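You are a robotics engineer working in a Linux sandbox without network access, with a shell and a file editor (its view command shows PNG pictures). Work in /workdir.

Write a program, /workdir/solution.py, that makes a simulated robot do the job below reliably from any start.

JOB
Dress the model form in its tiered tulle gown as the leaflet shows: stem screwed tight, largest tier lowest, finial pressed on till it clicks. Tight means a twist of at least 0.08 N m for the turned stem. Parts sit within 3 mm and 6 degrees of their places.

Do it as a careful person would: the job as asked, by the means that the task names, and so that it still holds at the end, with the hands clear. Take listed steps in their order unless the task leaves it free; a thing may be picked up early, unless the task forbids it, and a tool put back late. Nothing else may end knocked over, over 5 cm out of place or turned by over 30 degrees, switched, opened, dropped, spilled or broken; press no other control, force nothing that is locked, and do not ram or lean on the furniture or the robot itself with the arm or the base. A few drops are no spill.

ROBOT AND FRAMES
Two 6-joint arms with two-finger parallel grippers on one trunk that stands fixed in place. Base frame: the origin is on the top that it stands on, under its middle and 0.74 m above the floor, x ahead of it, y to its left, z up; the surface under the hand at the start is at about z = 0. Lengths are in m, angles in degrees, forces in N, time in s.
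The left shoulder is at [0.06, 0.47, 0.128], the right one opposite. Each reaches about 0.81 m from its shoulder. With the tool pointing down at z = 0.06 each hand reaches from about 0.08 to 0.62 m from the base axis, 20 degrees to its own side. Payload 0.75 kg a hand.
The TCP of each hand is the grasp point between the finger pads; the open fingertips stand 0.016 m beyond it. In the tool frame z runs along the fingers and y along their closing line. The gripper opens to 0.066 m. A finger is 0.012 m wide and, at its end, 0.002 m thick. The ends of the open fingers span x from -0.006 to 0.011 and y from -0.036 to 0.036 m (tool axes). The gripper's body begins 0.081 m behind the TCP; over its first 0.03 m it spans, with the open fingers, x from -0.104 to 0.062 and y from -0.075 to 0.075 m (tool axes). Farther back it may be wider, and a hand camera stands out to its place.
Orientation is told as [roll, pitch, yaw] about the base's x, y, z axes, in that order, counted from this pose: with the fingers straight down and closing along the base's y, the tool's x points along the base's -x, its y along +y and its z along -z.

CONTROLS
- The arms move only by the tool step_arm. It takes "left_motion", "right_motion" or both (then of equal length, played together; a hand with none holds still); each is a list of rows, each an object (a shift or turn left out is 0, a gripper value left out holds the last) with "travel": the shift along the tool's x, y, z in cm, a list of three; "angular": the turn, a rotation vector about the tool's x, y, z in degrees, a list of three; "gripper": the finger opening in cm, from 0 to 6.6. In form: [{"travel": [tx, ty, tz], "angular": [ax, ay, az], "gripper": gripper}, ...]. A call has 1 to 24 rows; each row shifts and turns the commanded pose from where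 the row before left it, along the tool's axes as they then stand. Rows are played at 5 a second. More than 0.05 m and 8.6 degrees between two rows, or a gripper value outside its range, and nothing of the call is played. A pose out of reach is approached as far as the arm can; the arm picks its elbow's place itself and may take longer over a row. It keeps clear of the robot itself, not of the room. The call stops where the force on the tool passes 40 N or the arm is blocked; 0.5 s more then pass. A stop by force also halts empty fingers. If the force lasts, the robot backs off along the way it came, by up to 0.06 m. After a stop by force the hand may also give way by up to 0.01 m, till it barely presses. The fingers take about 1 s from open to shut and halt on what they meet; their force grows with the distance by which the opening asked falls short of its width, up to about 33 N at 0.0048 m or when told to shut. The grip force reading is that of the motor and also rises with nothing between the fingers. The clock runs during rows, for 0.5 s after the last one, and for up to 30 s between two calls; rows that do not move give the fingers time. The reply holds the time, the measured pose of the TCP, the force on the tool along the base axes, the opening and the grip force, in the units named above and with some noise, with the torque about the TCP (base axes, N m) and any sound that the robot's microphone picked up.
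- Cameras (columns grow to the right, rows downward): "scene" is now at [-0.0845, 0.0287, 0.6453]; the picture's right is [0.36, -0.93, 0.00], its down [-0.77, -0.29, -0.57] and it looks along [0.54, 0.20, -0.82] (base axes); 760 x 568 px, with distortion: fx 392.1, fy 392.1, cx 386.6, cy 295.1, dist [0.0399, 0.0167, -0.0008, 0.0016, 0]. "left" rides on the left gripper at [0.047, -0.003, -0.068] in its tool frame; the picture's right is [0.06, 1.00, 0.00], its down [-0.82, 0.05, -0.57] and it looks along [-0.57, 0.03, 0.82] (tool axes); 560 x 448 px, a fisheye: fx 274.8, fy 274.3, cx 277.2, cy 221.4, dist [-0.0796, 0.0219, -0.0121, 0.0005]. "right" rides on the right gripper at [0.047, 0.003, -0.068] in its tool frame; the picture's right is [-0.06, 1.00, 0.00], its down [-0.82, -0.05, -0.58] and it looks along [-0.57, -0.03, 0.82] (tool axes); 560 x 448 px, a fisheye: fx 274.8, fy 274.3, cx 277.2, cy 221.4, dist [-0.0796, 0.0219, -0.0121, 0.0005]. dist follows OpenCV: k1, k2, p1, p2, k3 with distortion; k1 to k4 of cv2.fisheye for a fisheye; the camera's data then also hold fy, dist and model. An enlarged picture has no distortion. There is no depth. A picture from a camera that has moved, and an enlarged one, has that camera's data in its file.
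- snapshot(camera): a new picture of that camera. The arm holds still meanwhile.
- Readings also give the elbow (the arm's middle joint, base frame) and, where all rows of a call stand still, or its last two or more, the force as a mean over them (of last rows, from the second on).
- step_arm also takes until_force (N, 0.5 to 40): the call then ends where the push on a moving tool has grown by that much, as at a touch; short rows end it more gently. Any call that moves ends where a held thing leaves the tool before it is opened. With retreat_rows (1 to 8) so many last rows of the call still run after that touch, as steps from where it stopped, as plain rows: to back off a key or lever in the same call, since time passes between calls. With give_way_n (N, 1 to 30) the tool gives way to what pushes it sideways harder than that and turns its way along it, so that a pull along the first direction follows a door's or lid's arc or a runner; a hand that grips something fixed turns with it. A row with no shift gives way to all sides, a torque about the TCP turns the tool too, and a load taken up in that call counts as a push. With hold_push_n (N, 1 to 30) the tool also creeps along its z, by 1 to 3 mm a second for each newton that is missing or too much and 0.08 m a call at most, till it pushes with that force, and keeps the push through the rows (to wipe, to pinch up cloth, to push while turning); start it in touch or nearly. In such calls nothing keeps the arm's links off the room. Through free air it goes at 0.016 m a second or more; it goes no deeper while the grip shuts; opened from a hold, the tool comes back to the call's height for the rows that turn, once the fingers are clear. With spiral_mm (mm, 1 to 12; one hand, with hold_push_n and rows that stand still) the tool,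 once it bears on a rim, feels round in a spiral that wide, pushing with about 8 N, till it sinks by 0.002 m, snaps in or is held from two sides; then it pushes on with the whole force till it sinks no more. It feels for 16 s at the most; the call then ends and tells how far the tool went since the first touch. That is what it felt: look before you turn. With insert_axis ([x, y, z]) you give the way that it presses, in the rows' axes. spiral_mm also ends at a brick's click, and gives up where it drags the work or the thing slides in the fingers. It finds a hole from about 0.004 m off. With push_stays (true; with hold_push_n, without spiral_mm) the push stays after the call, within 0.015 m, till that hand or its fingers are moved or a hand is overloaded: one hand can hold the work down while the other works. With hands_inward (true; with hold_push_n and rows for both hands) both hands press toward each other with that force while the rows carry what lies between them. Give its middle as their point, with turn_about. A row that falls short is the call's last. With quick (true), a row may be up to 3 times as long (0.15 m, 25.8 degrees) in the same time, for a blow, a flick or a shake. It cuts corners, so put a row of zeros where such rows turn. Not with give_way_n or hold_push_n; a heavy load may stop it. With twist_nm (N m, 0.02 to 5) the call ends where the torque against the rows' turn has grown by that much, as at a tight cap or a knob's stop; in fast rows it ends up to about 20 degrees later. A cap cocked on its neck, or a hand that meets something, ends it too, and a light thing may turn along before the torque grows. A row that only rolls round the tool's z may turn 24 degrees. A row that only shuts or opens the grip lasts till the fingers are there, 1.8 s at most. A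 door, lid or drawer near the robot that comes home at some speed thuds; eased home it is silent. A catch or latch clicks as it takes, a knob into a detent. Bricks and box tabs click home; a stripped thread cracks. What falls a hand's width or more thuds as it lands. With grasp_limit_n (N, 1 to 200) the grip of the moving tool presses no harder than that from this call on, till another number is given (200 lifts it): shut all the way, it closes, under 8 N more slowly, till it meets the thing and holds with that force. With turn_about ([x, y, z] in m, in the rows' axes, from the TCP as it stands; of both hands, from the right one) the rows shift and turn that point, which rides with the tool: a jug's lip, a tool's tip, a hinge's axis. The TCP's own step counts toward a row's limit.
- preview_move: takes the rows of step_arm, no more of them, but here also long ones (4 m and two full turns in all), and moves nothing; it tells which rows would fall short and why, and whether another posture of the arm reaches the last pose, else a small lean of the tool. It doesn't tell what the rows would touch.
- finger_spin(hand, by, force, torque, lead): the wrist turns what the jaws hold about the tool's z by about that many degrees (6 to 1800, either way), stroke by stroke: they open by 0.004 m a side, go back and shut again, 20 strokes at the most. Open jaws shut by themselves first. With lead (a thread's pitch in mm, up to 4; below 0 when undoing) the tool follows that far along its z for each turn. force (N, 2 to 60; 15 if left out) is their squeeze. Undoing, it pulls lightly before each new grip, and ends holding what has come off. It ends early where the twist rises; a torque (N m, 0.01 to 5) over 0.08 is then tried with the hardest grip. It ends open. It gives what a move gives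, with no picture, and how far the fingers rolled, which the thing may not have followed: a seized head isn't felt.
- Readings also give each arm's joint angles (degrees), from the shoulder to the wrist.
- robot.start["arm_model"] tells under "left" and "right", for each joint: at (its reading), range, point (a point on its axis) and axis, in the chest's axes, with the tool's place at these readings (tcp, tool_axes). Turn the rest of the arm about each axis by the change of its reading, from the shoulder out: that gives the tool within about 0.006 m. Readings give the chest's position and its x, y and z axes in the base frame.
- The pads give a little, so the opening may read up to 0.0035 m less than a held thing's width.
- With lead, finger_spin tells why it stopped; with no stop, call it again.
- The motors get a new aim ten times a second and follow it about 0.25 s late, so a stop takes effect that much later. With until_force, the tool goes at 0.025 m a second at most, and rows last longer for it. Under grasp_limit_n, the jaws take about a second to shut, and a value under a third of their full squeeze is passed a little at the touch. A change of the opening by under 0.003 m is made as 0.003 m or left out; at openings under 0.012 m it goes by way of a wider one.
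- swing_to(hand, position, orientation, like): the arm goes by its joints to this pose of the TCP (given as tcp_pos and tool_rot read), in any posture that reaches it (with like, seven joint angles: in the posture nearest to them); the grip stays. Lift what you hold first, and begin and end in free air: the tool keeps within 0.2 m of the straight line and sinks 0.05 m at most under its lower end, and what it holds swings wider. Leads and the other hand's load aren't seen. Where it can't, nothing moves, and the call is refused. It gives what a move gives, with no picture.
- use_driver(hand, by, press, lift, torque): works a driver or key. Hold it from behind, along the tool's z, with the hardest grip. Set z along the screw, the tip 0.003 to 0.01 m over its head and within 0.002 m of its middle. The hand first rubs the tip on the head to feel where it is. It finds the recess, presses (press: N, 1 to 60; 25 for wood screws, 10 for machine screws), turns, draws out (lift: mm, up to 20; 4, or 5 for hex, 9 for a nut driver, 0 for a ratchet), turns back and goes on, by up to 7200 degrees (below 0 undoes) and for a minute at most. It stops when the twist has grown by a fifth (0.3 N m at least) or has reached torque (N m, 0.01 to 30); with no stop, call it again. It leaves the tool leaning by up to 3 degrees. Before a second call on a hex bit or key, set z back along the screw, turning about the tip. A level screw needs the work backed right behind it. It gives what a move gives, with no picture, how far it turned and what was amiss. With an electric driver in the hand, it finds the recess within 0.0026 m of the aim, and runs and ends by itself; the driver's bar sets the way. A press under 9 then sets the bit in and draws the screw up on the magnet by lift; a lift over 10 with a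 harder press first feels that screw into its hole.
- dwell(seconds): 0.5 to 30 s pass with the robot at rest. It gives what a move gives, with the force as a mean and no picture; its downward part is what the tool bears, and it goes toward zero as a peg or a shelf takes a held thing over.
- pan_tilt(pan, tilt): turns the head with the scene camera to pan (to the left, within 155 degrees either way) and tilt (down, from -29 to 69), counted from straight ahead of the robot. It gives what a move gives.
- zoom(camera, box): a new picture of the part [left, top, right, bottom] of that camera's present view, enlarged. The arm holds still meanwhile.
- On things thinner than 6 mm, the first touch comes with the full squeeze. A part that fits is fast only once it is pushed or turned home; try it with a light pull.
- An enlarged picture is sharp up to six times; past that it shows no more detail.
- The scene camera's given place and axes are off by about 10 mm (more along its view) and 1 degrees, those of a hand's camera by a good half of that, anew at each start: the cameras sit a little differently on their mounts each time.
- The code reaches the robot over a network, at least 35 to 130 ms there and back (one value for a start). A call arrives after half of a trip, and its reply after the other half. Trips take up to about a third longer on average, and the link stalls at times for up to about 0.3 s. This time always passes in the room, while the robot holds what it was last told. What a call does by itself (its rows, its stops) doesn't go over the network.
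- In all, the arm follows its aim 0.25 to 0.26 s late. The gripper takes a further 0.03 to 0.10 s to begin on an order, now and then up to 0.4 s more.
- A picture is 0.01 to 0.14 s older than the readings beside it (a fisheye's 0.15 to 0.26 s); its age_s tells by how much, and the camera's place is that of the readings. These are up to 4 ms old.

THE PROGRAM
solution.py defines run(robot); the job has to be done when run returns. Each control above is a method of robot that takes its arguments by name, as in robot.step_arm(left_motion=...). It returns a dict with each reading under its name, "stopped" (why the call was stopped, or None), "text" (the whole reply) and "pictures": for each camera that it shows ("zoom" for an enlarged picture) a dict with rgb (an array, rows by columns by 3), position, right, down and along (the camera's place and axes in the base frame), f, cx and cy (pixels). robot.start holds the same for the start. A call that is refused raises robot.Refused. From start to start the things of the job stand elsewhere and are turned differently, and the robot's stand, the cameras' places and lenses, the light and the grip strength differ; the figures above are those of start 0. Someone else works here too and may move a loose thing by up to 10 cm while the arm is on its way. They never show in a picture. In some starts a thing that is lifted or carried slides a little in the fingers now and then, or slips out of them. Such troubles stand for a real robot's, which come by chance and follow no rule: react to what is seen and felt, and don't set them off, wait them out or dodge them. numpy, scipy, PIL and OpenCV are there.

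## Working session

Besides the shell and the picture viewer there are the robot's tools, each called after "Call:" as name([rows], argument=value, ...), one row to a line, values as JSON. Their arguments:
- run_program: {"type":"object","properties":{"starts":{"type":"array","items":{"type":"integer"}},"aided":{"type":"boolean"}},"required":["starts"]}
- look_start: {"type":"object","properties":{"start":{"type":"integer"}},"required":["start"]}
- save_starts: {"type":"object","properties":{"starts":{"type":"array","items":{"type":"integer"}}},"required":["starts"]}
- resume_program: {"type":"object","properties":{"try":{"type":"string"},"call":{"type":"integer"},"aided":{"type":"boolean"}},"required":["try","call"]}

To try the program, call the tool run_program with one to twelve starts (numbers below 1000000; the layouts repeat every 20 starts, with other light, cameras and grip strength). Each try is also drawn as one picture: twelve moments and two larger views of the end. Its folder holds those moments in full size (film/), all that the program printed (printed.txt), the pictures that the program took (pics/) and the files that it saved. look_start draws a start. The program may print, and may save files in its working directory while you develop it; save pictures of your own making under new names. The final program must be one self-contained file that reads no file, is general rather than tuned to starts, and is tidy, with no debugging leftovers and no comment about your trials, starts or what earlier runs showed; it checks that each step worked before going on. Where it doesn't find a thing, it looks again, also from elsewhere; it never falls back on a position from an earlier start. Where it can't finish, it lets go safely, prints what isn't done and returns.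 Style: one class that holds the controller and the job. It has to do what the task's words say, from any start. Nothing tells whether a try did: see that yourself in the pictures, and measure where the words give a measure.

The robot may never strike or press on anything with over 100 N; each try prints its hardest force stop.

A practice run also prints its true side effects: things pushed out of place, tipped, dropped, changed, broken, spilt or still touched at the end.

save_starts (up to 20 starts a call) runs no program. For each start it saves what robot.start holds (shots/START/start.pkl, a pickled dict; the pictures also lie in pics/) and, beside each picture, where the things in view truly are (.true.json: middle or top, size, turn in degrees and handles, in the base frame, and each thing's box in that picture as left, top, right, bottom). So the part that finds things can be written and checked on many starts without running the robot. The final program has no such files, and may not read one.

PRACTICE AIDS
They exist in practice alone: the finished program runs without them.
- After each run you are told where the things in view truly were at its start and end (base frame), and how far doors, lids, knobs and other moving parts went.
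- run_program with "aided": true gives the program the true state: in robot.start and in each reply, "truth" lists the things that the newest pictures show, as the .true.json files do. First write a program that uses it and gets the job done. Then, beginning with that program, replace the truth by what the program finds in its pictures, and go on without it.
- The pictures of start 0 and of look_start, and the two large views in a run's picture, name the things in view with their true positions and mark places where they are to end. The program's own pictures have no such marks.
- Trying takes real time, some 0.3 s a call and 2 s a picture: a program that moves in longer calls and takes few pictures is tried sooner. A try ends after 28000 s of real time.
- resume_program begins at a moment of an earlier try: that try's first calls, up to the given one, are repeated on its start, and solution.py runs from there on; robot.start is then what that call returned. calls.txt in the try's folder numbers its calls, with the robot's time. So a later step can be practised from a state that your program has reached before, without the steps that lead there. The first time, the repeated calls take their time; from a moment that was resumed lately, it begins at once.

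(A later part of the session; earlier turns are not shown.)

```bash
cd /workdir/dev; cat src/g_job.py
```

```text
    # ------------------------------------------------------------------------------ planning
    def holds(self, part, pivot, axis, cylinders, headroom=0.05, spare=0.006):
        """For each arm and slant, the best way to hold a part at a pose, and what it costs."""
        shape, axes = part.shape, approaches(part.shape, axis)
        tcp = np.array([grasp_point(shape, pivot, axis, grasp(shape, slant), ways)
                        for slant, ways in enumerate(axes)])
        lean = np.arctan2(-axes[..., 2, 0], -axes[..., 2, 2])
        opening = opening_for(shape.width / 1000)
        least, usual, greatest = np.radians(LEAN_RANGES.get(part.name, (-39, 10, 53)))
        fits = (lean > least) & (lean < greatest) & (lowest_point(tcp, axes, opening) > -0.0005)
        unusual = (lean - usual) ** 2 + 4 * abs(axes[..., 2, 1])
        unusual[ENDWISE:] += 2
        best = Record(pivot=pivot, axis=axis, cost=np.full((2, ENDWISE + 1), np.inf),
                      axes=np.zeros((2, ENDWISE + 1, 3, 3)))
        for hand, (side, arm) in enumerate(self.arms.items()):
            low = self.joints_for(side, tcp, axes)
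            high = self.joints_for(side, tcp + headroom * UP, axes)
            able = (fits & (joint_room(low) > 2 * DEG) & (joint_room(high) > 0)
                    & (base_distance(low) > 0.7 * BASE_ZONE))
            if not able.any():
                continue
            room = np.zeros(lean.shape)
            room[able] = self.clearance(side, low[able], hand_points(opening), cylinders)
            costs = (unusual + 3 * np.maximum(1 - room / 0.03, 0) ** 2
                     + posture_cost(low) + 0.3 * posture_cost(high)
                     + sum(np.exp(-4 * length(low - snag) ** 2) for snag in arm.snags))
            for slant, cost in enumerate(costs):
                for k in cost.argsort():
                    way = slant, k
                    if room[way] > spare and self.permitted(arm, tcp[way], axes[way]):
                        best.cost[hand, slant], best.axes[hand, slant] = cost[k], axes[way]
                        break
        return best

    def home(self, part):
        """Where a part's pivot belongs on the form."""
        top = self.tower[-1] if self.tower else self.parts['foot']
        return np.r_[top.pivot[:2], (part.shape.base + part.shape.pivot) / 1000]

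    def earlier(self, part):
        parts = list(self.parts.values())
        return parts[:parts.index(part)]

    def gown(self, part):
        """Cylinders around the form as it will be when a part's turn comes."""
        return [cylinder for other in self.earlier(part)
                for cylinder in hull_cylinders(other.shape, self.home(other), UP)]

    def form_holds(self, part, headroom):
        others = self.obstacles([part, *self.earlier(part)])
        goal = self.holds(part, self.home(part), UP, others, headroom)
        if part.name == 'stem':
            goal.cost[:, np.flatnonzero(SLANTS)] = np.inf
        elif part.name != 'finial':  # held aslant, a part hides the peg from the camera
            goal.cost[:, np.flatnonzero(SLANTS > 35 * DEG)] += 2
        return goal

    def free_spots(self, part, count=10):
        """Roomy places on the table, clear of where the gown will hang."""
        radius = max(part.shape.hull[0][0], part.shape.hull[-1][1] / 2) / 1000
        grid = np.mgrid[0.05:0.6:0.015, -0.3:0.7:0.015, 0:1].reshape(3, -1).T
        gown = (*self.home(part)[:2], HEM + 0.02, 1)
        bases = [(x, y, 0.16, 1) for x, y, _ in SHOULDER.values()]
        room = gap(grid, [*self.obstacles([part]), gown, *bases])
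        room = np.minimum(room, 0.02 - self.outside(grid))
        merit = np.minimum(room - radius, 0.06) - 0.02 * length(grid - part.pivot)
        merit[room - radius < 0.012] = -np.inf
        spots = []
        while len(spots) < count and merit.max() > -np.inf:
            spots.append(grid[merit.argmax()])
            merit[length(grid - spots[-1]) < 0.06] = -np.inf
        return spots

    def plan(self, part, to_form=True, detours=0):
        """The next move of a part: which hand takes it how, and how it puts it where. It goes by
        way of the table where it has to be turned or handed on, less readily after detours."""
        def link(a, b):
            return (a.cost + b.cost).min() + 1.5

        shape = part.shape
        goal = self.form_holds(part, (shape.mouth + shape.slide) / 1000 + 0.025)
        around = self.obstacles([part, *(self.tower if self.over_form(part) else [])])
        for skew in SKEWS:
            here = self.holds(part, part.pivot, spin(skew * UP) @ part.axis, around, spare=0.003)
            for arm, costs in zip(self.arms.values(), here.cost):
                if arm.load:
                    here.cost[:] = np.inf
                    costs[arm.load.slant] = 0
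            if here.cost.min() < np.inf:
                break
        routes = [(link(here, goal) if to_form else np.inf, goal)]
        if routes[0][0] > 3.5 + 2 * detours:
            spots, cylinders = self.free_spots(part), self.obstacles([part]) + self.gown(part)
            standing = [self.holds(part, spot + UP * shape.pivot / 1000, UP, cylinders)
                        for spot in spots]
            onward = [min([link(a, goal)] + [link(a, b) + link(b, goal) for b in standing])
                      for a in standing]
            routes += [(link(here, a) + rest, a) for a, rest in zip(standing, onward)]
            if abs(part.axis[2]) < 0.95 and min(cost for cost, _ in routes) > 8 + 3 * detours:
                ways = euler('ZY', np.arange(8) * 45 * DEG, angle_between(part.axis, UP))[..., 2]
                lying = [self.holds(part, spot + UP * resting_height(shape, way), way, cylinders)
                         for spot in spots for way in ways]
                routes += [(link(here, a) + min([link(a, goal)] + [
                    link(a, b) + rest for b, rest in zip(standing, onward)]), a) for a in lying]
        cost, there = min(routes, key=lambda route: route[0])
        if cost == np.inf:
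            raise Setback(f'no hand can get at the {shape.label}')
        hand, slant = np.unravel_index((here.cost + there.cost).argmin(), here.cost.shape)
        return Record(side=list(self.arms)[hand], slant=slant, take=here.axes[hand, slant],
                      put=there.axes[hand, slant], pivot=there.pivot, axis=there.axis,
                      skew=spin(skew * UP), final=there is goal)

    def in_the_way(self, part):
        """Whether the gown would come down on a loose part, or keep the hands from it."""
        beside = length((hull_points(part.shape, part.pivot, part.axis) - self.home(part))[:, :2])
        if beside.min() < HEM + 0.008:
            return part.name not in ('stem', 'cage', 'largest') and len(self.tower) < 4
        if beside.min() > 0.2:
            return False
        others = self.obstacles([part, *self.earlier(part)])
        now, later = (self.holds(part, part.pivot, part.axis, cylinders).cost.min()
                      for cylinders in (self.obstacles([part]), others + self.gown(part)))
        return later > max(3, now + 2)

    # ------------------------------------------------------------------------------ handling
    def squeeze(self, arm, opening, force=200):
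        self.send(arm, [{'gripper': 100 * opening}, {'travel': [0, 0, 0]}], grasp_limit_n=force)

    def reach_for(self, arm, part, axes, grip):
        """Looks at a part from just above, and brings the open fingers round it."""
        shape, planned_axis, opening = part.shape, part.axis, opening_for(grip.width)
        tcp = grasp_point(shape, part.pivot, part.axis, grip, axes)
        self.travel(arm, self.joints_for(arm.side, tcp + 0.05 * UP, axes), grip=opening)
        fit = self.sight(arm.side, shape, part.pivot, part.axis, 0.015, 0.1)
        if not fit:
            part.lost, part.refuted = True, part.refuted[-2:] + [part.pivot]
            raise Setback(f'the {shape.label} is not where it was')
        self.note(part, fit)
        axes = align(planned_axis, part.axis) @ axes
        tcp = grasp_point(shape, part.pivot, part.axis, grip, axes)
        tcp[2] += max(0.001 - lowest_point(tcp, axes, opening), 0)
        self.settle(arm, tcp + 0.025 * UP, axes, 0.003)
        self.settle(arm, tcp, axes, 0.0008)

    def pick(self, part, move):
        """Takes a part and lifts it. Gives the arm that holds it."""
        arm, grip = self.use(move.side), grasp(part.shape, move.slant)
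        self.reach_for(arm, part, move.take, grip)
        self.squeeze(arm, 0, GRIP_FORCE)
        tcp, axes = self.tool_pose(arm.side)
        arm.load = Record(part=part, slant=move.slant, width=grip.width,
                          pivot=undo(axes, part.pivot - tcp),
                          axis=undo(axes, move.skew @ part.axis))
        part.mark = part.fit = None
        if self.shift(arm, 0.025 * UP, rest=2)[arm.side + '_mean force'][2] < -TOUCH:
            self.settle(arm, tcp, axes, 0.001)
            self.let_go(arm)
            raise Setback(f'the {part.shape.label} does not come free')
        self.check_load(arm)
        return arm

    @staticmethod
    def holding(arm):
        return abs(arm.width - arm.load.width) < 0.006

    def check_load(self, arm):
        """Measures how a part lies in the fingers, as it may have slid or swung in them. Gives
        whether its outline shows there."""
        load, shape = arm.load, arm.load.part.shape
        if not self.holding(arm):
            raise Setback(f'the {shape.label} is not in the fingers')
        tcp, axes = self.tool_pose(arm.side)
        pivot, axis = tcp + axes @ load.pivot, axes @ load.axis
        swung = spin(np.arange(-60, 61, 12)[:, None] * DEG * axes[:, 1]) @ axis
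        fit = (self.sight(arm.side, shape, pivot, axis, 0.008, 0.15)
               or self.sight(arm.side, shape, pivot, swung, 0.02, 0.15))
        if fit:
            pivot, seen_axis = self.seen_pose(fit)
            load.pivot = undo(axes, pivot - tcp)
            if load.part.name not in FLAT or angle_between(axis, seen_axis) > 6 * DEG:
                load.axis = undo(axes, seen_axis)
        return bool(fit)

    @staticmethod
    def carrying(load, pivot, axis, axes):
        """The tool's pose, with axes near these, that gives its load a pose."""
        axes = align(axes @ load.axis, axis) @ axes
        return pivot - axes @ load.pivot, axes

    def let_go(self, arm):
        """Opens the fingers and draws them up."""
        tcp, axes = self.tool_pose(arm.side)
        load, arm.load = arm.load, None
        if load:
            load.part.pivot, load.part.axis = tcp + axes @ load.pivot, axes @ load.axis
        self.squeeze(arm, opening_for(max(arm.width, 0.02)))
        self.follow(arm, self.rise(arm.side, arm.joints, tcp[2] + 0.04)[1:], rest=2)

    def set_down(self, arm, move):
        """Puts the load on the table; as it hangs, if it has swung far in the fingers."""
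        part, hanging = arm.load.part, move.put @ arm.load.axis
        if angle_between(hanging, move.axis) > 25 * DEG:
            move.axis, move.pivot[2] = hanging, resting_height(part.shape, hanging)
        tcp, axes = self.carrying(arm.load, move.pivot, move.axis, move.put)
        self.travel(arm, self.joints_for(arm.side, tcp + 0.03 * UP, axes))
        self.check_load(arm)
        tcp, axes = self.carrying(arm.load, move.pivot, move.axis, move.put)
        self.settle(arm, tcp + 0.004 * UP, axes, 0.002)
        self.shift(arm, (tcp[2] - 0.0015 - self.tool_pose(arm.side)[0][2]) * UP, rest=1)
        self.let_go(arm)
        fit = self.sight(arm.side, part.shape, part.pivot, move.axis, 0.015, 0.1)
        if not fit:
            part.lost = True
            raise Setback(f'the {part.shape.label} did not stay where it was put')
        self.note(part, fit)

    def centring(self, part):
        """To which side a part should use its play, so that the form rises straight."""
        if part.name in UNFASTENED:
            return np.zeros(3)
        way = 1.5 * (self.parts['stem'].pivot - self.home(part)) * [1, 1, 0]
        return unit(way) * min(length(way), 0.0015)

    def lower(self, arm, tcp, axes, depth, play):
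        """Lowers the load toward a pose, over a peg that begins depth higher and takes an offset
        of play, till it bears. Gives the height that is then left, or None if nothing bears it."""
        load = arm.load
        mouth = on_axis(load.part.shape, load.pivot, load.axis, load.part.shape.mouth)
        home, free, bearing, corrections = tcp + axes @ mouth, 1.0, 0, 4
        for _ in range(30):
            now, now_axes = self.tool_pose(arm.side)
            miss = now + now_axes @ mouth - home
            over = miss[2] - depth
            if bearing > (0 if miss[2] < 0.002 or over > -0.001 else 1):
                return miss[2]
            if miss[2] < -0.005:
                return None
            step, aside = np.clip(0.5 * over, 0.0025, 0.03), 0
            if 0.001 < over < 0.005 and length(miss[:2]) > play and corrections:
                step, corrections = 0.0003, corrections - 1
            elif over < -0.004:
                step, aside = np.clip(miss[2] + 0.001, 0.002, 0.006), self.centring(load.part)
            path = self.line(arm, tcp + aside + (miss[2] - step) * UP, axes)
            push = self.follow(arm, path, rest=2)[arm.side + '_mean force'][2]
            if over - step > 0.004:
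                free = np.clip(push, free, 4)
            bearing = bearing + 1 if push > free + 4.5 else 0
        raise Setback(f'the {load.part.shape.label} does not go down')

    def measure_peg(self, part, move):
        """Has the hand that is to fetch a part look at the peg first, as the part will hide it."""
        arm, below = self.use(move.side), self.tower[-1]
        tcp = grasp_point(part.shape, move.pivot, UP, grasp(part.shape), move.put)
        self.travel(arm, self.joints_for(arm.side, tcp + 0.04 * UP, move.put), grip=WIDE_OPEN)
        fit = self.sight(arm.side, below.shape, below.pivot, UP, 0.012)
        if fit:
            below.mark = None
            self.note(below, fit)

    def slide_on(self, arm, move):
        """Slides the load over the peg on top of the form."""
        part, below = arm.load.part, self.tower[-1]
        depth, play = part.shape.slide / 1000, 0.0008 if part.name in UNFASTENED else 0.0012
        tcp, axes = self.carrying(arm.load, self.home(part), UP, move.put)
        hover = (depth + part.shape.mouth / 1000 + 0.03) * UP
        self.travel(arm, self.joints_for(arm.side, tcp + hover, axes))
        for attempt in range(10):
            if not self.check_load(arm):
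                break
            if part.shape.mouth == 0:
                fit = self.sight(arm.side, WORN[below.name], below.pivot, UP, 0.006)
                if fit and fit.power > (0.36 if below.name in FLAT else 0.45):
                    below.mark = None if attempt else below.mark
                    self.note(below, fit)
                elif below.name == 'foot' and not fit:
                    break
            spiral = 0.7 * play * attempt ** 0.5 if attempt > 2 else 0
            aside = spiral * euler('ZY', 2.4 * attempt, 0)[:, 0]
            tcp, axes = self.carrying(arm.load, self.home(part) + aside, UP, move.put)
            left = self.lower(arm, tcp, axes, depth, play)
            if left is not None and left < depth - 0.0035:  # it may have slid in the fingers
                return
            self.follow(arm, self.line(arm, tcp + (depth + 0.03) * UP, axes), rest=2)
            if left is None:
                break
        raise Setback(f'the {part.shape.label} does not go onto the {below.shape.label}')

    # ------------------------------------------------------------------------------ fastening
    def take_on_form(self, part, grip):
        """Brings the handiest open fingers round a part that is on the form. Gives their arm."""
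        holds = self.form_holds(part, 0.075)
        if holds.cost.min() == np.inf:
            raise Setback(f'no hand can get at the {part.shape.label} on the form')
        hand, slant = np.unravel_index(holds.cost.argmin(), holds.cost.shape)
        arm = self.use(list(self.arms)[hand])
        self.reach_for(arm, part, align(UP, part.axis) @ holds.axes[hand, slant], grip)
        return arm

    def roll(self, arm, angle, lead=0):
        """Turns the wrist to an angle, along a thread. Gives the twist that it then feels."""
        turn = angle - arm.aim[5]
        sink, count = lead * turn / (2 * np.pi), int(abs(turn) / (23.5 * DEG)) + 1
        reply = self.send(arm, [{'travel': [0, 0, 100 * sink]},
                                *[{'angular': [0, 0, turn / DEG / count]}] * count])
        tcp, axes, _, _ = arm_chain(np.r_[arm.aim[:5], angle])
        arm.aim = arm_joints(tcp + sink * axes[:, 2], axes)
        return reply[arm.side + '_ft_torque'][2]

    def roll_range(self, arm):
        """Between which angles a wrist can turn freely where it is."""
        angles = np.arange(-140, 141, 10) * DEG
        postures = np.c_[np.tile(arm.joints[:5], (len(angles), 1)), angles]
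        room = self.clearance(arm.side, postures, hand_points(0.045), self.obstacles(
            [self.parts['foot'], self.parts['stem']]))
        tight = angles[(room < 0.008) | (joint_room(postures) < -2 * DEG)]
        return (tight[tight < arm.joints[5]].max(initial=-150 * DEG) + 10 * DEG,
                tight[tight > arm.joints[5]].min(initial=150 * DEG) - 10 * DEG)

    def stroke(self, arm, end):
        """Turns the gripped stem on, bearing on it lightly. Gives whether it has got tight."""
        sag, strains = arm.sag, []
        self.shift(arm, -0.003 * UP)
        # Strained any more often, the stem would roll out of fingers that slip.
        while arm.aim[5] < end - 4 * DEG and len(strains) < 3 and max(strains, default=0) < FIRM:
            angle = min(arm.aim[5] + (8 if strains else 18) * DEG, end)
            twists = [self.roll(arm, angle, THREAD_LEAD)]
            while len(twists) < 5 and np.mean(twists) > 0.7 * TIGHT:
                twists.append(self.robot.dwell(seconds=0.5)[arm.side + '_ft_torque'][2])
            if len(twists) == 5:
                strains.append(np.mean(twists))
        arm.sag = sag
        self.shift(arm, 0.0003 * UP)
        return max(strains, default=0) > TIGHT

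    def screw(self, part):
        """Turns the stem down, stroke by stroke, till it is tight."""
        arm = self.take_on_form(part, grasp(part.shape))
        first, last = self.roll_range(arm)
        for _ in range(int(2000 * DEG / max(last - first, 60 * DEG))):
            self.roll(arm, first)
            fit = self.sight(arm.side, part.shape, part.pivot, UP, 0.006)
            centre = self.seen_pose(fit)[0] if fit else part.pivot
            _, axes = self.tool_pose(arm.side)
            self.settle(arm, np.r_[centre[:2], self.home(part)[2] + 0.002 + PINCH],
                        align(axes[:, 2], -UP) @ axes, 0.0008)
            self.squeeze(arm, 0)
            if abs(arm.width - part.shape.width / 1000) > 0.005:
                raise Setback('the stem is not in the fingers')
            if self.stroke(arm, last):
                self.let_go(arm)
                return arm
            self.squeeze(arm, opening_for(arm.width))
        raise Setback('the stem does not get tight')

    def press(self, part):
        """Takes the finial by its knob, over its shoulder, and pushes till it clicks."""
        arm = self.take_on_form(part, FINIAL_KNOB)
        self.squeeze(arm, 0)
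        if arm.width < 0.007:
            raise Setback('the finial is not in the fingers')
        tcp, axes = self.tool_pose(arm.side)
        for _ in range(40):
            sunk = tcp[2] - self.tool_pose(arm.side)[0][2]
            reply = self.follow(arm, self.line(arm, tcp - (sunk + 0.002) * UP, axes), rest=2)
            if self.clicked or sunk > 0.01 or reply[arm.side + '_mean force'][2] > 36:
                break
        for _ in range(8):
            reply = self.follow(arm, self.line(arm, tcp + 0.001 * UP, axes), rest=2)
            if reply[arm.side + '_mean force'][2] < 8:
                break
        self.let_go(arm)
        if not self.clicked:
            raise Setback('the finial does not click')
        return arm

    # ------------------------------------------------------------------------------ the job
    def sits(self, part, fit, rise=0):
        """Whether a sighting shows a part on its peg and no more than rise over its place."""
        pivot, axis = self.seen_pose(fit)
        eye, _ = self.camera_pose(fit.camera, fit.reading)
        ray, miss = unit(pivot - eye), pivot - self.home(part)
        miss = miss - ray * np.clip((miss - rise * UP) @ ray, -0.0015, 0.0015)
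        return (length(miss[:2]) < 0.005 and -0.003 < miss[2] < rise + 0.002
                and angle_between(axis, UP) < (8 if part.name in FLAT else 5) * DEG)

    def look_after(self, arm, part):
        """Measures a part that a hand has just left on the form."""
        fit = self.sight(arm.side, WORN[part.name], self.home(part), UP, 0.01)
        if not fit or not self.sits(part, fit, UNFASTENED.get(part.name, 0)):
            fit = self.look_on_form(part)
        if not fit:
            part.lost = True
            raise Setback(f'the {part.shape.label} did not stay on the form')
        self.note(part, fit)

    def put_on(self, part):
        """Brings a part onto the form, unless it is there already, and fastens it."""
        rise = UNFASTENED.get(part.name, 0)
        if not (part.fit and self.sits(part, part.fit, rise)):
            for detours in range(5):
                move = self.plan(part, detours=detours)
                if move.final and part.shape.mouth and not self.over_form(part):
                    self.measure_peg(part, move)
                arm = self.pick(part, move)
                if move.final:
                    break
                self.set_down(arm, move)
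            else:
                raise Setback(f'the {part.shape.label} does not get to the form')
            self.clicked = False
            self.slide_on(arm, move)
            self.let_go(arm)
            self.look_after(arm, part)
        if rise and self.sits(part, part.fit, rise):
            self.look_after(self.screw(part) if part.name == 'stem' else self.press(part), part)
        if not self.sits(part, part.fit):
            raise Setback(f'the {part.shape.label} does not sit in its place')
        self.tower.append(part)
        self.note(part, part.fit)

    def put_aside(self, part):
        """Moves a part away from the form, if there is room for it yet."""
        try:
            move = self.plan(part, to_form=False)
        except Setback:
            return
        self.set_down(self.pick(part, move), move)

    def prepare(self):
        """Finds the parts and calibrates the arms on them."""
        self.park_both()
        if self.area is None:
            self.read(self.robot.pan_tilt(pan=20, tilt=57))
            self.lenses['scene'] = self.robot.snapshot(camera='scene')['pictures']['scene']
            self.search_by_head()
            if len(self.lost_parts()) > 4:
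                raise Setback('too few of the parts are in sight')
            self.ground = self.covered()
            self.area = ConvexHull(self.ground)
        for side in ('right', 'left'):
            if not self.arms[side].calibrated:
                self.calibrate_arm(self.use(side))
                self.check_table()

    def covered(self):
        """Points of the table that outline the parts."""
        return np.vstack([hull_points(part.shape, part.pivot, part.axis)[:, :2]
                          for part in self.parts.values() if not part.lost])

    def next_part(self):
        return list(self.parts.values())[len(self.tower)]

    def step(self):
        """Makes sure of where everything is, and does the leaflet's next step."""
        if not all(arm.calibrated for arm in self.arms.values()):
            self.prepare()
        self.park_both()
        self.check_form()
        self.check_table()
        part = self.next_part()
        if part.name == 'foot':
            self.search_by_hand(part)
            self.tower.append(part)
            return
        for other in self.lost_parts():
            self.search_by_hand(other)
        self.area = ConvexHull(np.vstack([self.ground, self.covered()]))
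        for other in list(self.parts.values())[len(self.tower) + 1:]:
            if len(self.tower) > 1 and self.in_the_way(other):
                self.put_aside(other)
        self.put_on(part)

    def free_hands(self):
        """Sets down what the hands still hold, opens them and takes them out of the way."""
        self.read(self.robot.dwell(seconds=0.5))
        for arm in self.arms.values():
            if self.from_parked(arm) > 4 * DEG:
                arm.snags.append(arm.joints)
            if arm.adrift:
                self.realign(arm)
            if arm.load and self.holding(arm):
                self.set_down(arm, self.plan(arm.load.part, to_form=False))
            elif arm.load:
                part, arm.load = arm.load.part, None
                part.lost, part.pivot = True, self.tool_pose(arm.side)[0]
            if arm.width < 0.04:
                self.squeeze(arm, 0.045)
        self.park_both()

    def attempt(self, action):
        """Whether an action goes through without a setback."""
        try:
            action()
        except (Setback, self.robot.Refused) as trouble:
            print(f'Setback: {trouble}')
            return False
        return True

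    def dress(self):
        """Does the job. After a setback it frees its hands, looks round and tries again."""
        setbacks, free = 0, True
        while len(self.tower) < len(self.parts) and setbacks < 20:
            free = self.attempt(self.step if free else self.free_hands)
            setbacks += not free
        for _ in range(4):
            if self.attempt(self.free_hands):
                break
        missing = [part.shape.label for part in self.parts.values() if part not in self.tower]
        print('Not done: ' + ', '.join(missing) if missing else 'The form is dressed.')
```

```bash
cd /workdir/dev; cat src/a_head.py; cat src/b_geom.py
```

```text
"""Dresses the model form in its tiered tulle gown.

The head camera finds the parts, the hand cameras measure them by fitting their outlines, and the
same measurements calibrate both arms. Lengths are in m and angles in radians, except in the table
of parts, which is in mm.
"""
from types import SimpleNamespace as Record

import cv2
import numpy as np
from scipy.optimize import linear_sum_assignment
from scipy.spatial import ConvexHull
from scipy.spatial.transform import Rotation

DEG = np.pi / 180
UP = np.array([0.0, 0.0, 1.0])

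# ---------------------------------------------------------------------------------- the robot
SHOULDER = {'left': np.array([0.06, 0.47, 0.128]), 'right': np.array([0.06, -0.47, 0.128])}
UPPER_ARM = np.array([0.05955, 0.0, 0.3])
FOREARM = 0.3
HAND = 0.2
PINCH = 0.015  # the fingers taper, so they hold this far beyond the TCP
WIDE_OPEN = 0.066
GRIP_FORCE = 22
TOUCH = 9  # a force that friction in the joints doesn't explain
BASE_ZONE = 0.235  # nearer to an arm's base than this, the robot may bar its gripper
LEAD = np.array([0.6, 6, 1.5, 0.6, 0.6, 0.6])  # how fast a command runs ahead to take up friction
TOOL_DOWN = np.diag([-1.0, 1.0, -1.0])
JOINT_LOW = np.array([-150, -95, 34, -165, 12, -168]) * DEG
JOINT_HIGH = np.array([150, 66, 174, 165, 122, 168]) * DEG
PARKED = {'left': np.array([8, -25, 105, 0, 100, 0]) * DEG,
          'right': np.array([-3, -20, 105, 0, 95, 0]) * DEG}
LEANS = np.array([-38, -30, -20, -10, 0, 10, 20, 30, 40, 52])
SLANTS = np.unique([LEANS - 90, LEANS, LEANS + 90]) * DEG  # of the fingers against a part's axis
ENDWISE = len(SLANTS)  # one more way to hold a short part that lies: by its two ends
SKEWS = np.array([0, 15, -15, 30, -30]) * DEG  # the closing fingers turn a lying part so far
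# Upright cylinders (x, y, radius, top) around the head's pole and the bases of the arms.
BODY = [(0.0, 0.0, 0.055, 0.8)] + [
    (x, y, radius, top) for x, y, _ in SHOULDER.values()
    for radius, top in ((0.108, 0.01), (0.088, 0.035), (0.072, 0.08), (0.05, 0.17))]
# How far off the robot may be. A hand: six joint zeros, then shift and turn of the arm's base
# and of the camera on its mount. The left base defines the frame that everything is kept in.
DOUBT = {
    'left': np.r_[0, .3, .3, 4, 3, 3, 0, 0, .7, .2, .2, 0, 6, 6, 6, .4, .4, .4],
    'right': np.r_[2, .3, .3, 4, 3, 3, 10, 10, .7, .2, .2, 0, 6, 6, 6, .4, .4, .4],
    'scene': np.r_[np.zeros(12), 15, 15, 20, 1.5, 1.5, 1.5]}
DOUBT_UNITS = np.repeat([DEG, DEG, 0.001, DEG, 0.001, DEG], 3)


# ---------------------------------------------------------------------------------- the parts
def peg(z):
    return [(6, z, 'rs'), (6, z + 10, 'rs'), (4, z + 12, 'r'), (0, z + 12, '')]


def tier(label, radius, top, base):
    drop = top - 16
    return Record(
        label=label, pivot=top - 2, ball=26, rings=[(16.33, top - 15.2)],
        profile=[(0, 0, ''), (radius, 0, ''), (15.92, drop, 's'), (15.92, top - 0.8, 'rs'),
                 (15.14, top, 'r')] + peg(top),
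        body=[(radius + 2, 0), (0.93 * radius, 0.35 * drop), (0.74 * radius, 0.62 * drop),
              (0.5 * radius, 0.84 * drop), (16, top)], colours=['black'], tilts=[0],
        hull=[(radius, 0.35 * drop), (0.9 * radius, 0.62 * drop), (0.7 * radius, 0.84 * drop),
              (0.46 * radius, drop), (16, top + 12)],
        grip=top - 9, width=32, mouth=top - 22, base=base, slide=12)


# In the order of the leaflet. Heights count from a part's bottom.
# profile: (radius, height, marks) from the bottom up; 'r' marks a rim that shows as an edge and
#   's' a side, up to the next row, that shows in silhouette. rings: thin bright lines.
# pivot, ball: height of the point that tells its position, and radius of a close look round it.
# body: (radius, height) round what has its colours. tilts: how it can rest, the usual way first.
# hull: (radius, top) of cylinders that enclose it. grip, width: where it is held.
# mouth: where its hole begins. slide: how far that goes over the peg below it.
# base: the height of its bottom over the table when it is on the form.
SHAPES = {
    'foot': Record(
        label='foot', pivot=16, ball=62, rings=[],
        profile=[(0, 0, ''), (53.9, 0, 'rs'), (53.9, 10, 'rs'), (48.1, 16, ''), (3.5, 20, 's'),
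                 (3.5, 31.8, 'rs'), (2.9, 32.4, 'r'), (0, 32.4, '')],
        body=[(54, 0), (54, 10), (48, 16)], colours=['black'], tilts=[0],
        hull=[(54, 20), (4, 33)], grip=25, width=7, mouth=0, base=0, slide=0),
    'stem': Record(
        label='turned stem', pivot=26, ball=33, rings=[],
        profile=[(0, 8, ''), (4.05, 8, ''), (4.05, 0, 'r'), (12.75, 0, 'rs'), (13.6, 1.1, 'rs'),
                 (13.6, 12.1, 's'), (11.9, 15.4, 'rs'), (13.6, 18, 's'), (13.6, 38.9, 'rs'),
                 (12.75, 40, 'r')] + peg(40),
        body=[(13.6, 0), (13.6, 40)], colours=['brown'], tilts=[90, 0],
        hull=[(14, 52)], grip=26, width=27, mouth=0, base=20, slide=12.5),
    'cage': Record(
        label='hoop cage', pivot=60, ball=26, rings=[],
        profile=[(0, 42, ''), (16.1, 42, 's'), (16.1, 63.2, 'rs'), (15.3, 64, 'r')] + peg(64),
        body=[(56, 0), (48, 18), (34, 32), (16, 64)], colours=['pale'], tilts=[0],
        hull=[(56, 18), (48, 32), (34, 46), (16, 76)],
        grip=55, width=32, mouth=40, base=20, slide=12),
    'largest': tier('largest tier', 80, 100, 6),
    'large': tier('large tier', 75, 80, 48),
    'medium': tier('medium tier', 64, 67, 83),
    'small': tier('small tier', 51, 53, 119),
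    'sash': Record(
        label='satin sash', pivot=14, ball=26, rings=[(17.1, 0.9), (17.1, 14.7)],
        profile=[(0, 0, ''), (17.05, 0, 's'), (17.05, 15, 's'), (16.05, 16, 'r')] + peg(16),
        body=[(17, 0), (17, 16)], colours=['purple'], tilts=[0, 90],
        hull=[(17, 28)], grip=8, width=34, mouth=0, base=172, slide=12),
    'bodice': Record(
        label='bodice', pivot=66, ball=48, rings=[],
        profile=[(0, 12, ''), (6.3, 12, ''), (6.3, 0, 'r'), (15.5, 0, 'r'), (22, 42, ''),
                 (12, 52, 's'), (12, 52.9, 'r'), (7.5, 52.9, 'rs'), (7.5, 71, 'rs'),
                 (6.25, 72.1, 'r'), (2.93, 72.1, 'rs'), (2.93, 79.05, 'rs'), (2, 80, 'r'),
                 (0, 80, '')],
        body=[(16, 0), (22, 42), (7.5, 71), (3, 80)], colours=['purple', 'pale'],
        tilts=[0, 79, 110], hull=[(26, 50), (8, 80)],
        grip=61, width=15, mouth=0, base=188, slide=12),
    'ruff': Record(
        label='neck ruff', pivot=7, ball=22, rings=[],
        profile=[(7.88, 0, 'rs'), (27, 0, ''), (12.05, 3.5, 'rs'), (12.05, 11, 'r'),
                 (7.88, 11, 'r'), (7.88, 0, '')],
        body=[(28, 0), (12, 11)], colours=['black'], tilts=[0],
        hull=[(29, 4), (12, 11)], grip=7.5, width=24, mouth=0, base=240.7, slide=19),
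    'choker': Record(
        label='pearl choker', pivot=4, ball=20, rings=[],
        profile=[(7.9, 0, 'rs'), (11.6, 0, ''), (11.6, 5, ''), (9.65, 8.1, 'r'), (7.9, 8.1, 'r'),
                 (7.9, 0, '')],
        body=[(11.5, 2), (11.5, 6), (9.5, 0)], colours=['pale'], tilts=[0],
        hull=[(12, 8)], grip=3.5, width=23, mouth=0, base=251.3, slide=8.7),
    'finial': Record(
        label='finial', pivot=13, ball=21, rings=[],
        profile=[(0, 8, ''), (3.28, 8, ''), (3.28, 0, 'r'), (9.44, 0, 'rs'), (9.88, 1.1, 's'),
                 (9.88, 12, 'rs'), (4.9, 15, 'rs'), (4.9, 16, 'rs'), (7.41, 20, 'rs'),
                 (4.9, 24.5, 'r'), (0, 26, '')],
        body=[(10, 0), (10, 12), (7.4, 20), (4.9, 24.5)], colours=['brown'], tilts=[90, 0],
        hull=[(10, 26)], grip=7.5, width=20, mouth=0, base=260, slide=8)}
# How parts look in their places. From near by, the foot's gold line shows, and the neck and its
# pin show through ruff and choker. probes: a ring on the part and one on the pale neck, whose
# lightness tells that the part is there.
IN_PLACE = {
    'foot': dict(
        profile=[(0, 0, ''), (53.9, 0, 'rs'), (53.9, 10, 'rs'), (48.1, 15.2, ''), (0, 20, '')],
        rings=[(46.85, 15.6)]),
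    'ruff': dict(
        profile=[(0, 0, ''), (27, 0, ''), (12.1, 3.2, 'rs'), (12.1, 11, 'r'), (7.88, 11, 'r'),
                 (7.5, 11, 's'), (7.5, 18.1, 'rs'), (6.25, 19.2, 'r'), (2.9, 19.2, 'rs'),
                 (2.9, 26.1, 'rs'), (2, 27.1, 'r'), (0, 27.1, '')],
        probes=[(12, 6.5), (5, 19.2)]),
    'choker': dict(
        profile=[(0, -11, ''), (27, -11, ''), (12.15, -7.5, 'rs'), (12.15, 0.5, 'r'),
                 (11.6, 0.6, ''), (11.6, 5, ''), (9.62, 8.1, 'r'), (7.8, 8.1, 'r'), (6.25, 8.7, ''),
                 (2.88, 8.7, 'rs'), (2.88, 15.6, 'rs'), (2, 16.66, 'r'), (0, 16.66, '')],
        probes=[(11.3, 2), (5, 8.7)])}
WORN = {name: Record(**{**vars(shape), **IN_PLACE.get(name, {})}) for name, shape in SHAPES.items()}
# The bodice isn't round, but it lies on its front or back and then shows its full width.
LYING = {'bodice': Record(**{**vars(SHAPES['bodice']), 'profile': [
    *SHAPES['bodice'].profile[:3], (16, 0, 'rs'), (18.2, 10, 's'), (21.1, 20, 's'), (23.8, 30, 's'),
    (26.2, 41, ''), *SHAPES['bodice'].profile[5:]]})}
FLAT = ('ruff', 'choker')
# The least, usual and greatest lean of the fingers (degrees) where it isn't -39, 10 and 53.
LEAN_RANGES = {'ruff': (-39, 0, 11), 'choker': (-39, 0, 11), 'bodice': (-51, 10, 81)}
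UNFASTENED = {'stem': 0.0045, 'finial': 0.0015}  # how high these stand till screwed or pressed
FINIAL_KNOB = Record(height=24, width=0.02, beyond=0.008)  # a grasp that clears its shoulder
HEM = 0.08
THREAD_LEAD = 0.0015
TIGHT, FIRM = 0.135, 0.18  # the least and the wanted twist as read (N m); 0.025 of it is friction
# Middle and spread of lightness, red over green and blue over green (logarithms), against wood.
COLOURS = {'wood': ((0, 0, 0), (0.25, 0.04, 0.05)),
           'shade': ((-0.35, -0.03, 0.05), (0.2, 0.035, 0.05)),
           'black': ((-0.42, -0.18, 0.245), (0.3, 0.05, 0.06)),
           'brown': ((-0.42, 0.09, 0.04), (0.22, 0.055, 0.08)),
           'pale': ((0.4, -0.12, 0.12), (0.25, 0.05, 0.06)),
           'purple': ((-0.1, 0.08, 0.65), (0.35, 0.11, 0.17))}
# The stretch of table that is searched: its middle and half its size.
TABLE_MIDDLE, TABLE_REACH = np.array([0.28, 0.18, 0.02]), np.array([0.28, 0.5])


class Setback(Exception):
    """A step did not work out."""


# ---------------------------------------------------------------------------------- geometry
def length(vectors):
    return np.linalg.norm(vectors, axis=-1)


def unit(vectors):
    return vectors / np.maximum(length(vectors)[..., None], 1e-15)


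def spin(vectors):
    return Rotation.from_rotvec(vectors).as_matrix()


def euler(order, *angles):
    angles = np.stack(np.broadcast_arrays(*angles), -1)
    rotations = Rotation.from_euler(order, angles.reshape(-1, len(order))).as_matrix()
    return rotations.reshape(*angles.shape[:-1], 3, 3)


def apply(rotations, vectors):
    return np.einsum('...ij,...j->...i', rotations, vectors)


def undo(rotations, vectors):
    return np.einsum('...ji,...j->...i', rotations, vectors)


def angle_between(a, b):
    return np.arctan2(length(np.cross(a, b)), np.sum(a * b, -1))


def align(a, b):
    """The least rotation that turns direction a into b."""
    about = unit(np.cross(a, b) + np.cross(a, [1e-8, 2e-8, 3e-8]))
    return spin(about * angle_between(a, b)[..., None])


def tool_axes(heading, lean):
    """Fingers down with the camera facing along heading, then leant to point that way."""
    return euler('ZY', heading, -np.asarray(lean)) @ TOOL_DOWN


def arm_chain(joints):
    """TCP, tool axes, wrist and elbow, told from the shoulder."""
    turn, lift, bend, twist, pitch, roll = np.moveaxis(joints, -1, 0)
    elbow = euler('ZY', turn, lift) @ UPPER_ARM
    forearm = euler('ZY', turn, lift + bend)
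    wrist = elbow + FOREARM * forearm[..., 2]
    axes = forearm @ euler('ZYZ', twist, pitch, roll)
    return wrist + HAND * axes[..., 2], axes, wrist, elbow


def arm_joints(tcp, axes):
    """The inverse of arm_chain. Out of reach, the arm is stretched toward the pose."""
    wrist = tcp - HAND * axes[..., 2]
    upper, span = length(UPPER_ARM), length(wrist)
    kink = np.arctan2(UPPER_ARM[0], UPPER_ARM[2])
    at_shoulder = np.clip((upper ** 2 + span ** 2 - FOREARM ** 2) / (2 * upper * span), -1, 1)
    at_elbow = np.clip((upper ** 2 + FOREARM ** 2 - span ** 2) / (2 * upper * FOREARM), -1, 1)
    turn = np.arctan2(wrist[..., 1], wrist[..., 0])
    lift = np.arctan2(length(wrist[..., :2]), wrist[..., 2]) - np.arccos(at_shoulder) - kink
    bend = np.pi - np.arccos(at_elbow) + kink
    rest = np.swapaxes(euler('ZY', turn, lift + bend), -1, -2) @ axes
    return np.stack([turn, lift, bend, np.arctan2(rest[..., 1, 2], rest[..., 0, 2]),
                     np.arccos(np.clip(rest[..., 2, 2], -1, 1)),
                     np.arctan2(rest[..., 2, 1], -rest[..., 2, 0])], -1)


def joint_room(joints):
    """The least angle by which a joint stays within its range; below 0 if one doesn't."""
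    room = np.minimum(joints - JOINT_LOW, JOINT_HIGH - joints).min(-1)
    # With the long side of the gripper toward the forearm, the wrist folds less far.
    folded = np.where(abs(joints[..., 5]) > 90 * DEG, 110 * DEG - joints[..., 4], np.inf)
    return np.minimum(room, folded)


def posture_cost(joints):
    """How awkward postures are: a joint near its limit, or the wrist turned far."""
    cramped = np.maximum(1 - joint_room(joints) / (15 * DEG), 0)
    return 2 * cramped ** 2 + 0.15 * joints[..., 5] ** 2 + 0.3 * joints[..., 3] ** 2


def base_distance(joints):
    """How far the body of a gripper is from the foot of its arm."""
    tcp, axes, _, _ = arm_chain(joints)
    return length(tcp - 0.08 * axes[..., 2] + 0.113 * UP)


def pose_steps(path):
    """The shifts and turns (degrees) along a path of joint angles, each in the tool's axes."""
    tcp, axes, _, _ = arm_chain(path)
    turns = Rotation.from_matrix(np.swapaxes(axes[:-1], 1, 2) @ axes[1:])
    return undo(axes[:-1], np.diff(tcp, axis=0)), turns.as_rotvec(degrees=True)


def motion_rows(path):
    return [{'travel': (100 * shift).tolist(), 'angular': turn.tolist()}
            for shift, turn in zip(*pose_steps(path))]


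def hand_points(opening):
    """Points on the fingers, the camera and the body of a gripper, in tool axes."""
    points = [(x, side * (opening / 2 + y), z) for side in (-1, 1)
              for z, half, thick in ((0.016, 0.005, 0.003), (-0.005, 0.01, 0.012),
                                     (-0.03, 0.014, 0.022), (-0.055, 0.018, 0.03))
              for x in (-half, max(half, 0.011)) for y in (0, thick)]
    points += [(x, y, -0.066) for x in (0.035, 0.056) for y in (-0.015, 0.015)]
    points += [(x, y, z) for x in np.linspace(-0.104, 0.062, 7)
               for y in np.linspace(-0.075, 0.075, 6) for z in (-0.081, -0.125)
               if z > -0.1 or abs(y) > 0.07 or not -0.1 < x < 0.06]
    points += [(x, y, -0.17) for x in (-0.04, 0.04) for y in (-0.04, 0.04)]
    return np.array(points)


def lowest_point(tcp, axes, opening):
    return tcp[..., 2] + (axes[..., 2, :] @ hand_points(opening).T).min(-1)


def on_axis(shape, pivot, axis, height):
    """The point of a part's axis at a height (mm) over its bottom."""
    return pivot + axis * (height - shape.pivot) / 1000


def grasp(shape, slant=0):
    """How a part is held: at which height (mm) and width, and how far beyond the TCP."""
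    if slant == ENDWISE:
        top = shape.hull[-1][1]
        return Record(height=top / 2, width=top / 1000, beyond=PINCH - 0.003)
    return Record(height=shape.grip, width=shape.width / 1000, beyond=PINCH)


def opening_for(width):
    return min(width + 0.018, WIDE_OPEN)


def grasp_point(shape, pivot, axis, grip, axes):
    """Where the TCP is when it holds a part."""
    return on_axis(shape, pivot, axis, grip.height) - grip.beyond * axes[..., 2]


def approaches(shape, axis):
    """For each slant, tool axes that are turned about a part's axis in several ways."""
    slanted = tool_axes(0, SLANTS)[:, None]
    if abs(axis[2]) > 0.95:
        return align(UP, axis) @ euler('ZY', np.arange(36) * 10 * DEG, 0) @ slanted
    level = unit(np.cross(UP, axis))
    rolls = np.add.outer([0, 180], [0, -8, 8, -15, 15, -22, 22]).ravel() * DEG
    axes = np.c_[np.cross(level, axis), level, axis] @ euler('ZY', rolls, 0) @ slanted
    if grasp(shape, ENDWISE).width > WIDE_OPEN - 0.01:
        return axes
    headings = np.arctan2(level[1], level[0]) + np.repeat([0, np.pi], 7)
    leans = np.tile([-35, -27, -20, -10, 10, 22, 35], 2) * DEG
    return np.vstack([axes, [tool_axes(headings, leans)]])


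def ring_points(shape, rings, axis, count):
    """Points on rings (radius, height) around a part's axis, told from its pivot."""
    around = np.arange(count) * 2 * np.pi / count
    points = [(r * np.cos(a), r * np.sin(a), z - shape.pivot) for r, z in rings for a in around]
    return np.array(points) @ align(UP, axis).T / 1000


def resting_height(shape, axis):
    """The height of a part's pivot when it rests on the table."""
    return -ring_points(shape, shape.body, axis, 20)[:, 2].min()


def middle_of(shape, pivot, axis):
    return on_axis(shape, pivot, axis, np.mean(shape.body, 0)[1])


def hull_points(shape, pivot, axis):
    return pivot + ring_points(shape, [(shape.hull[0][0], 0)] + shape.hull, axis, 10)


def hull_cylinders(shape, pivot, axis):
    """Upright cylinders (x, y, radius, top) that enclose a part."""
    if axis[2] > 0.95:
        return [(*pivot[:2], r / 1000, on_axis(shape, pivot, UP, z)[2]) for r, z in shape.hull]
    levels = [(shape.hull[0][0], 0)] + shape.hull
    balls = [(on_axis(shape, pivot, axis, z), r / 1000) for r, z in levels]
    return [(*middle[:2], r, middle[2] + r) for middle, r in balls]


def gap(points, cylinders):
    """The distance of each point from the nearest cylinder; below 0 inside one."""
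    x, y, radius, top = np.array(cylinders, 'f4').T
    points = points.astype('f4')[..., None]
    beside = np.hypot(points[..., 0, :] - x, points[..., 1, :] - y) - radius
    return np.maximum(beside, points[..., 2, :] - top).min(-1)
```

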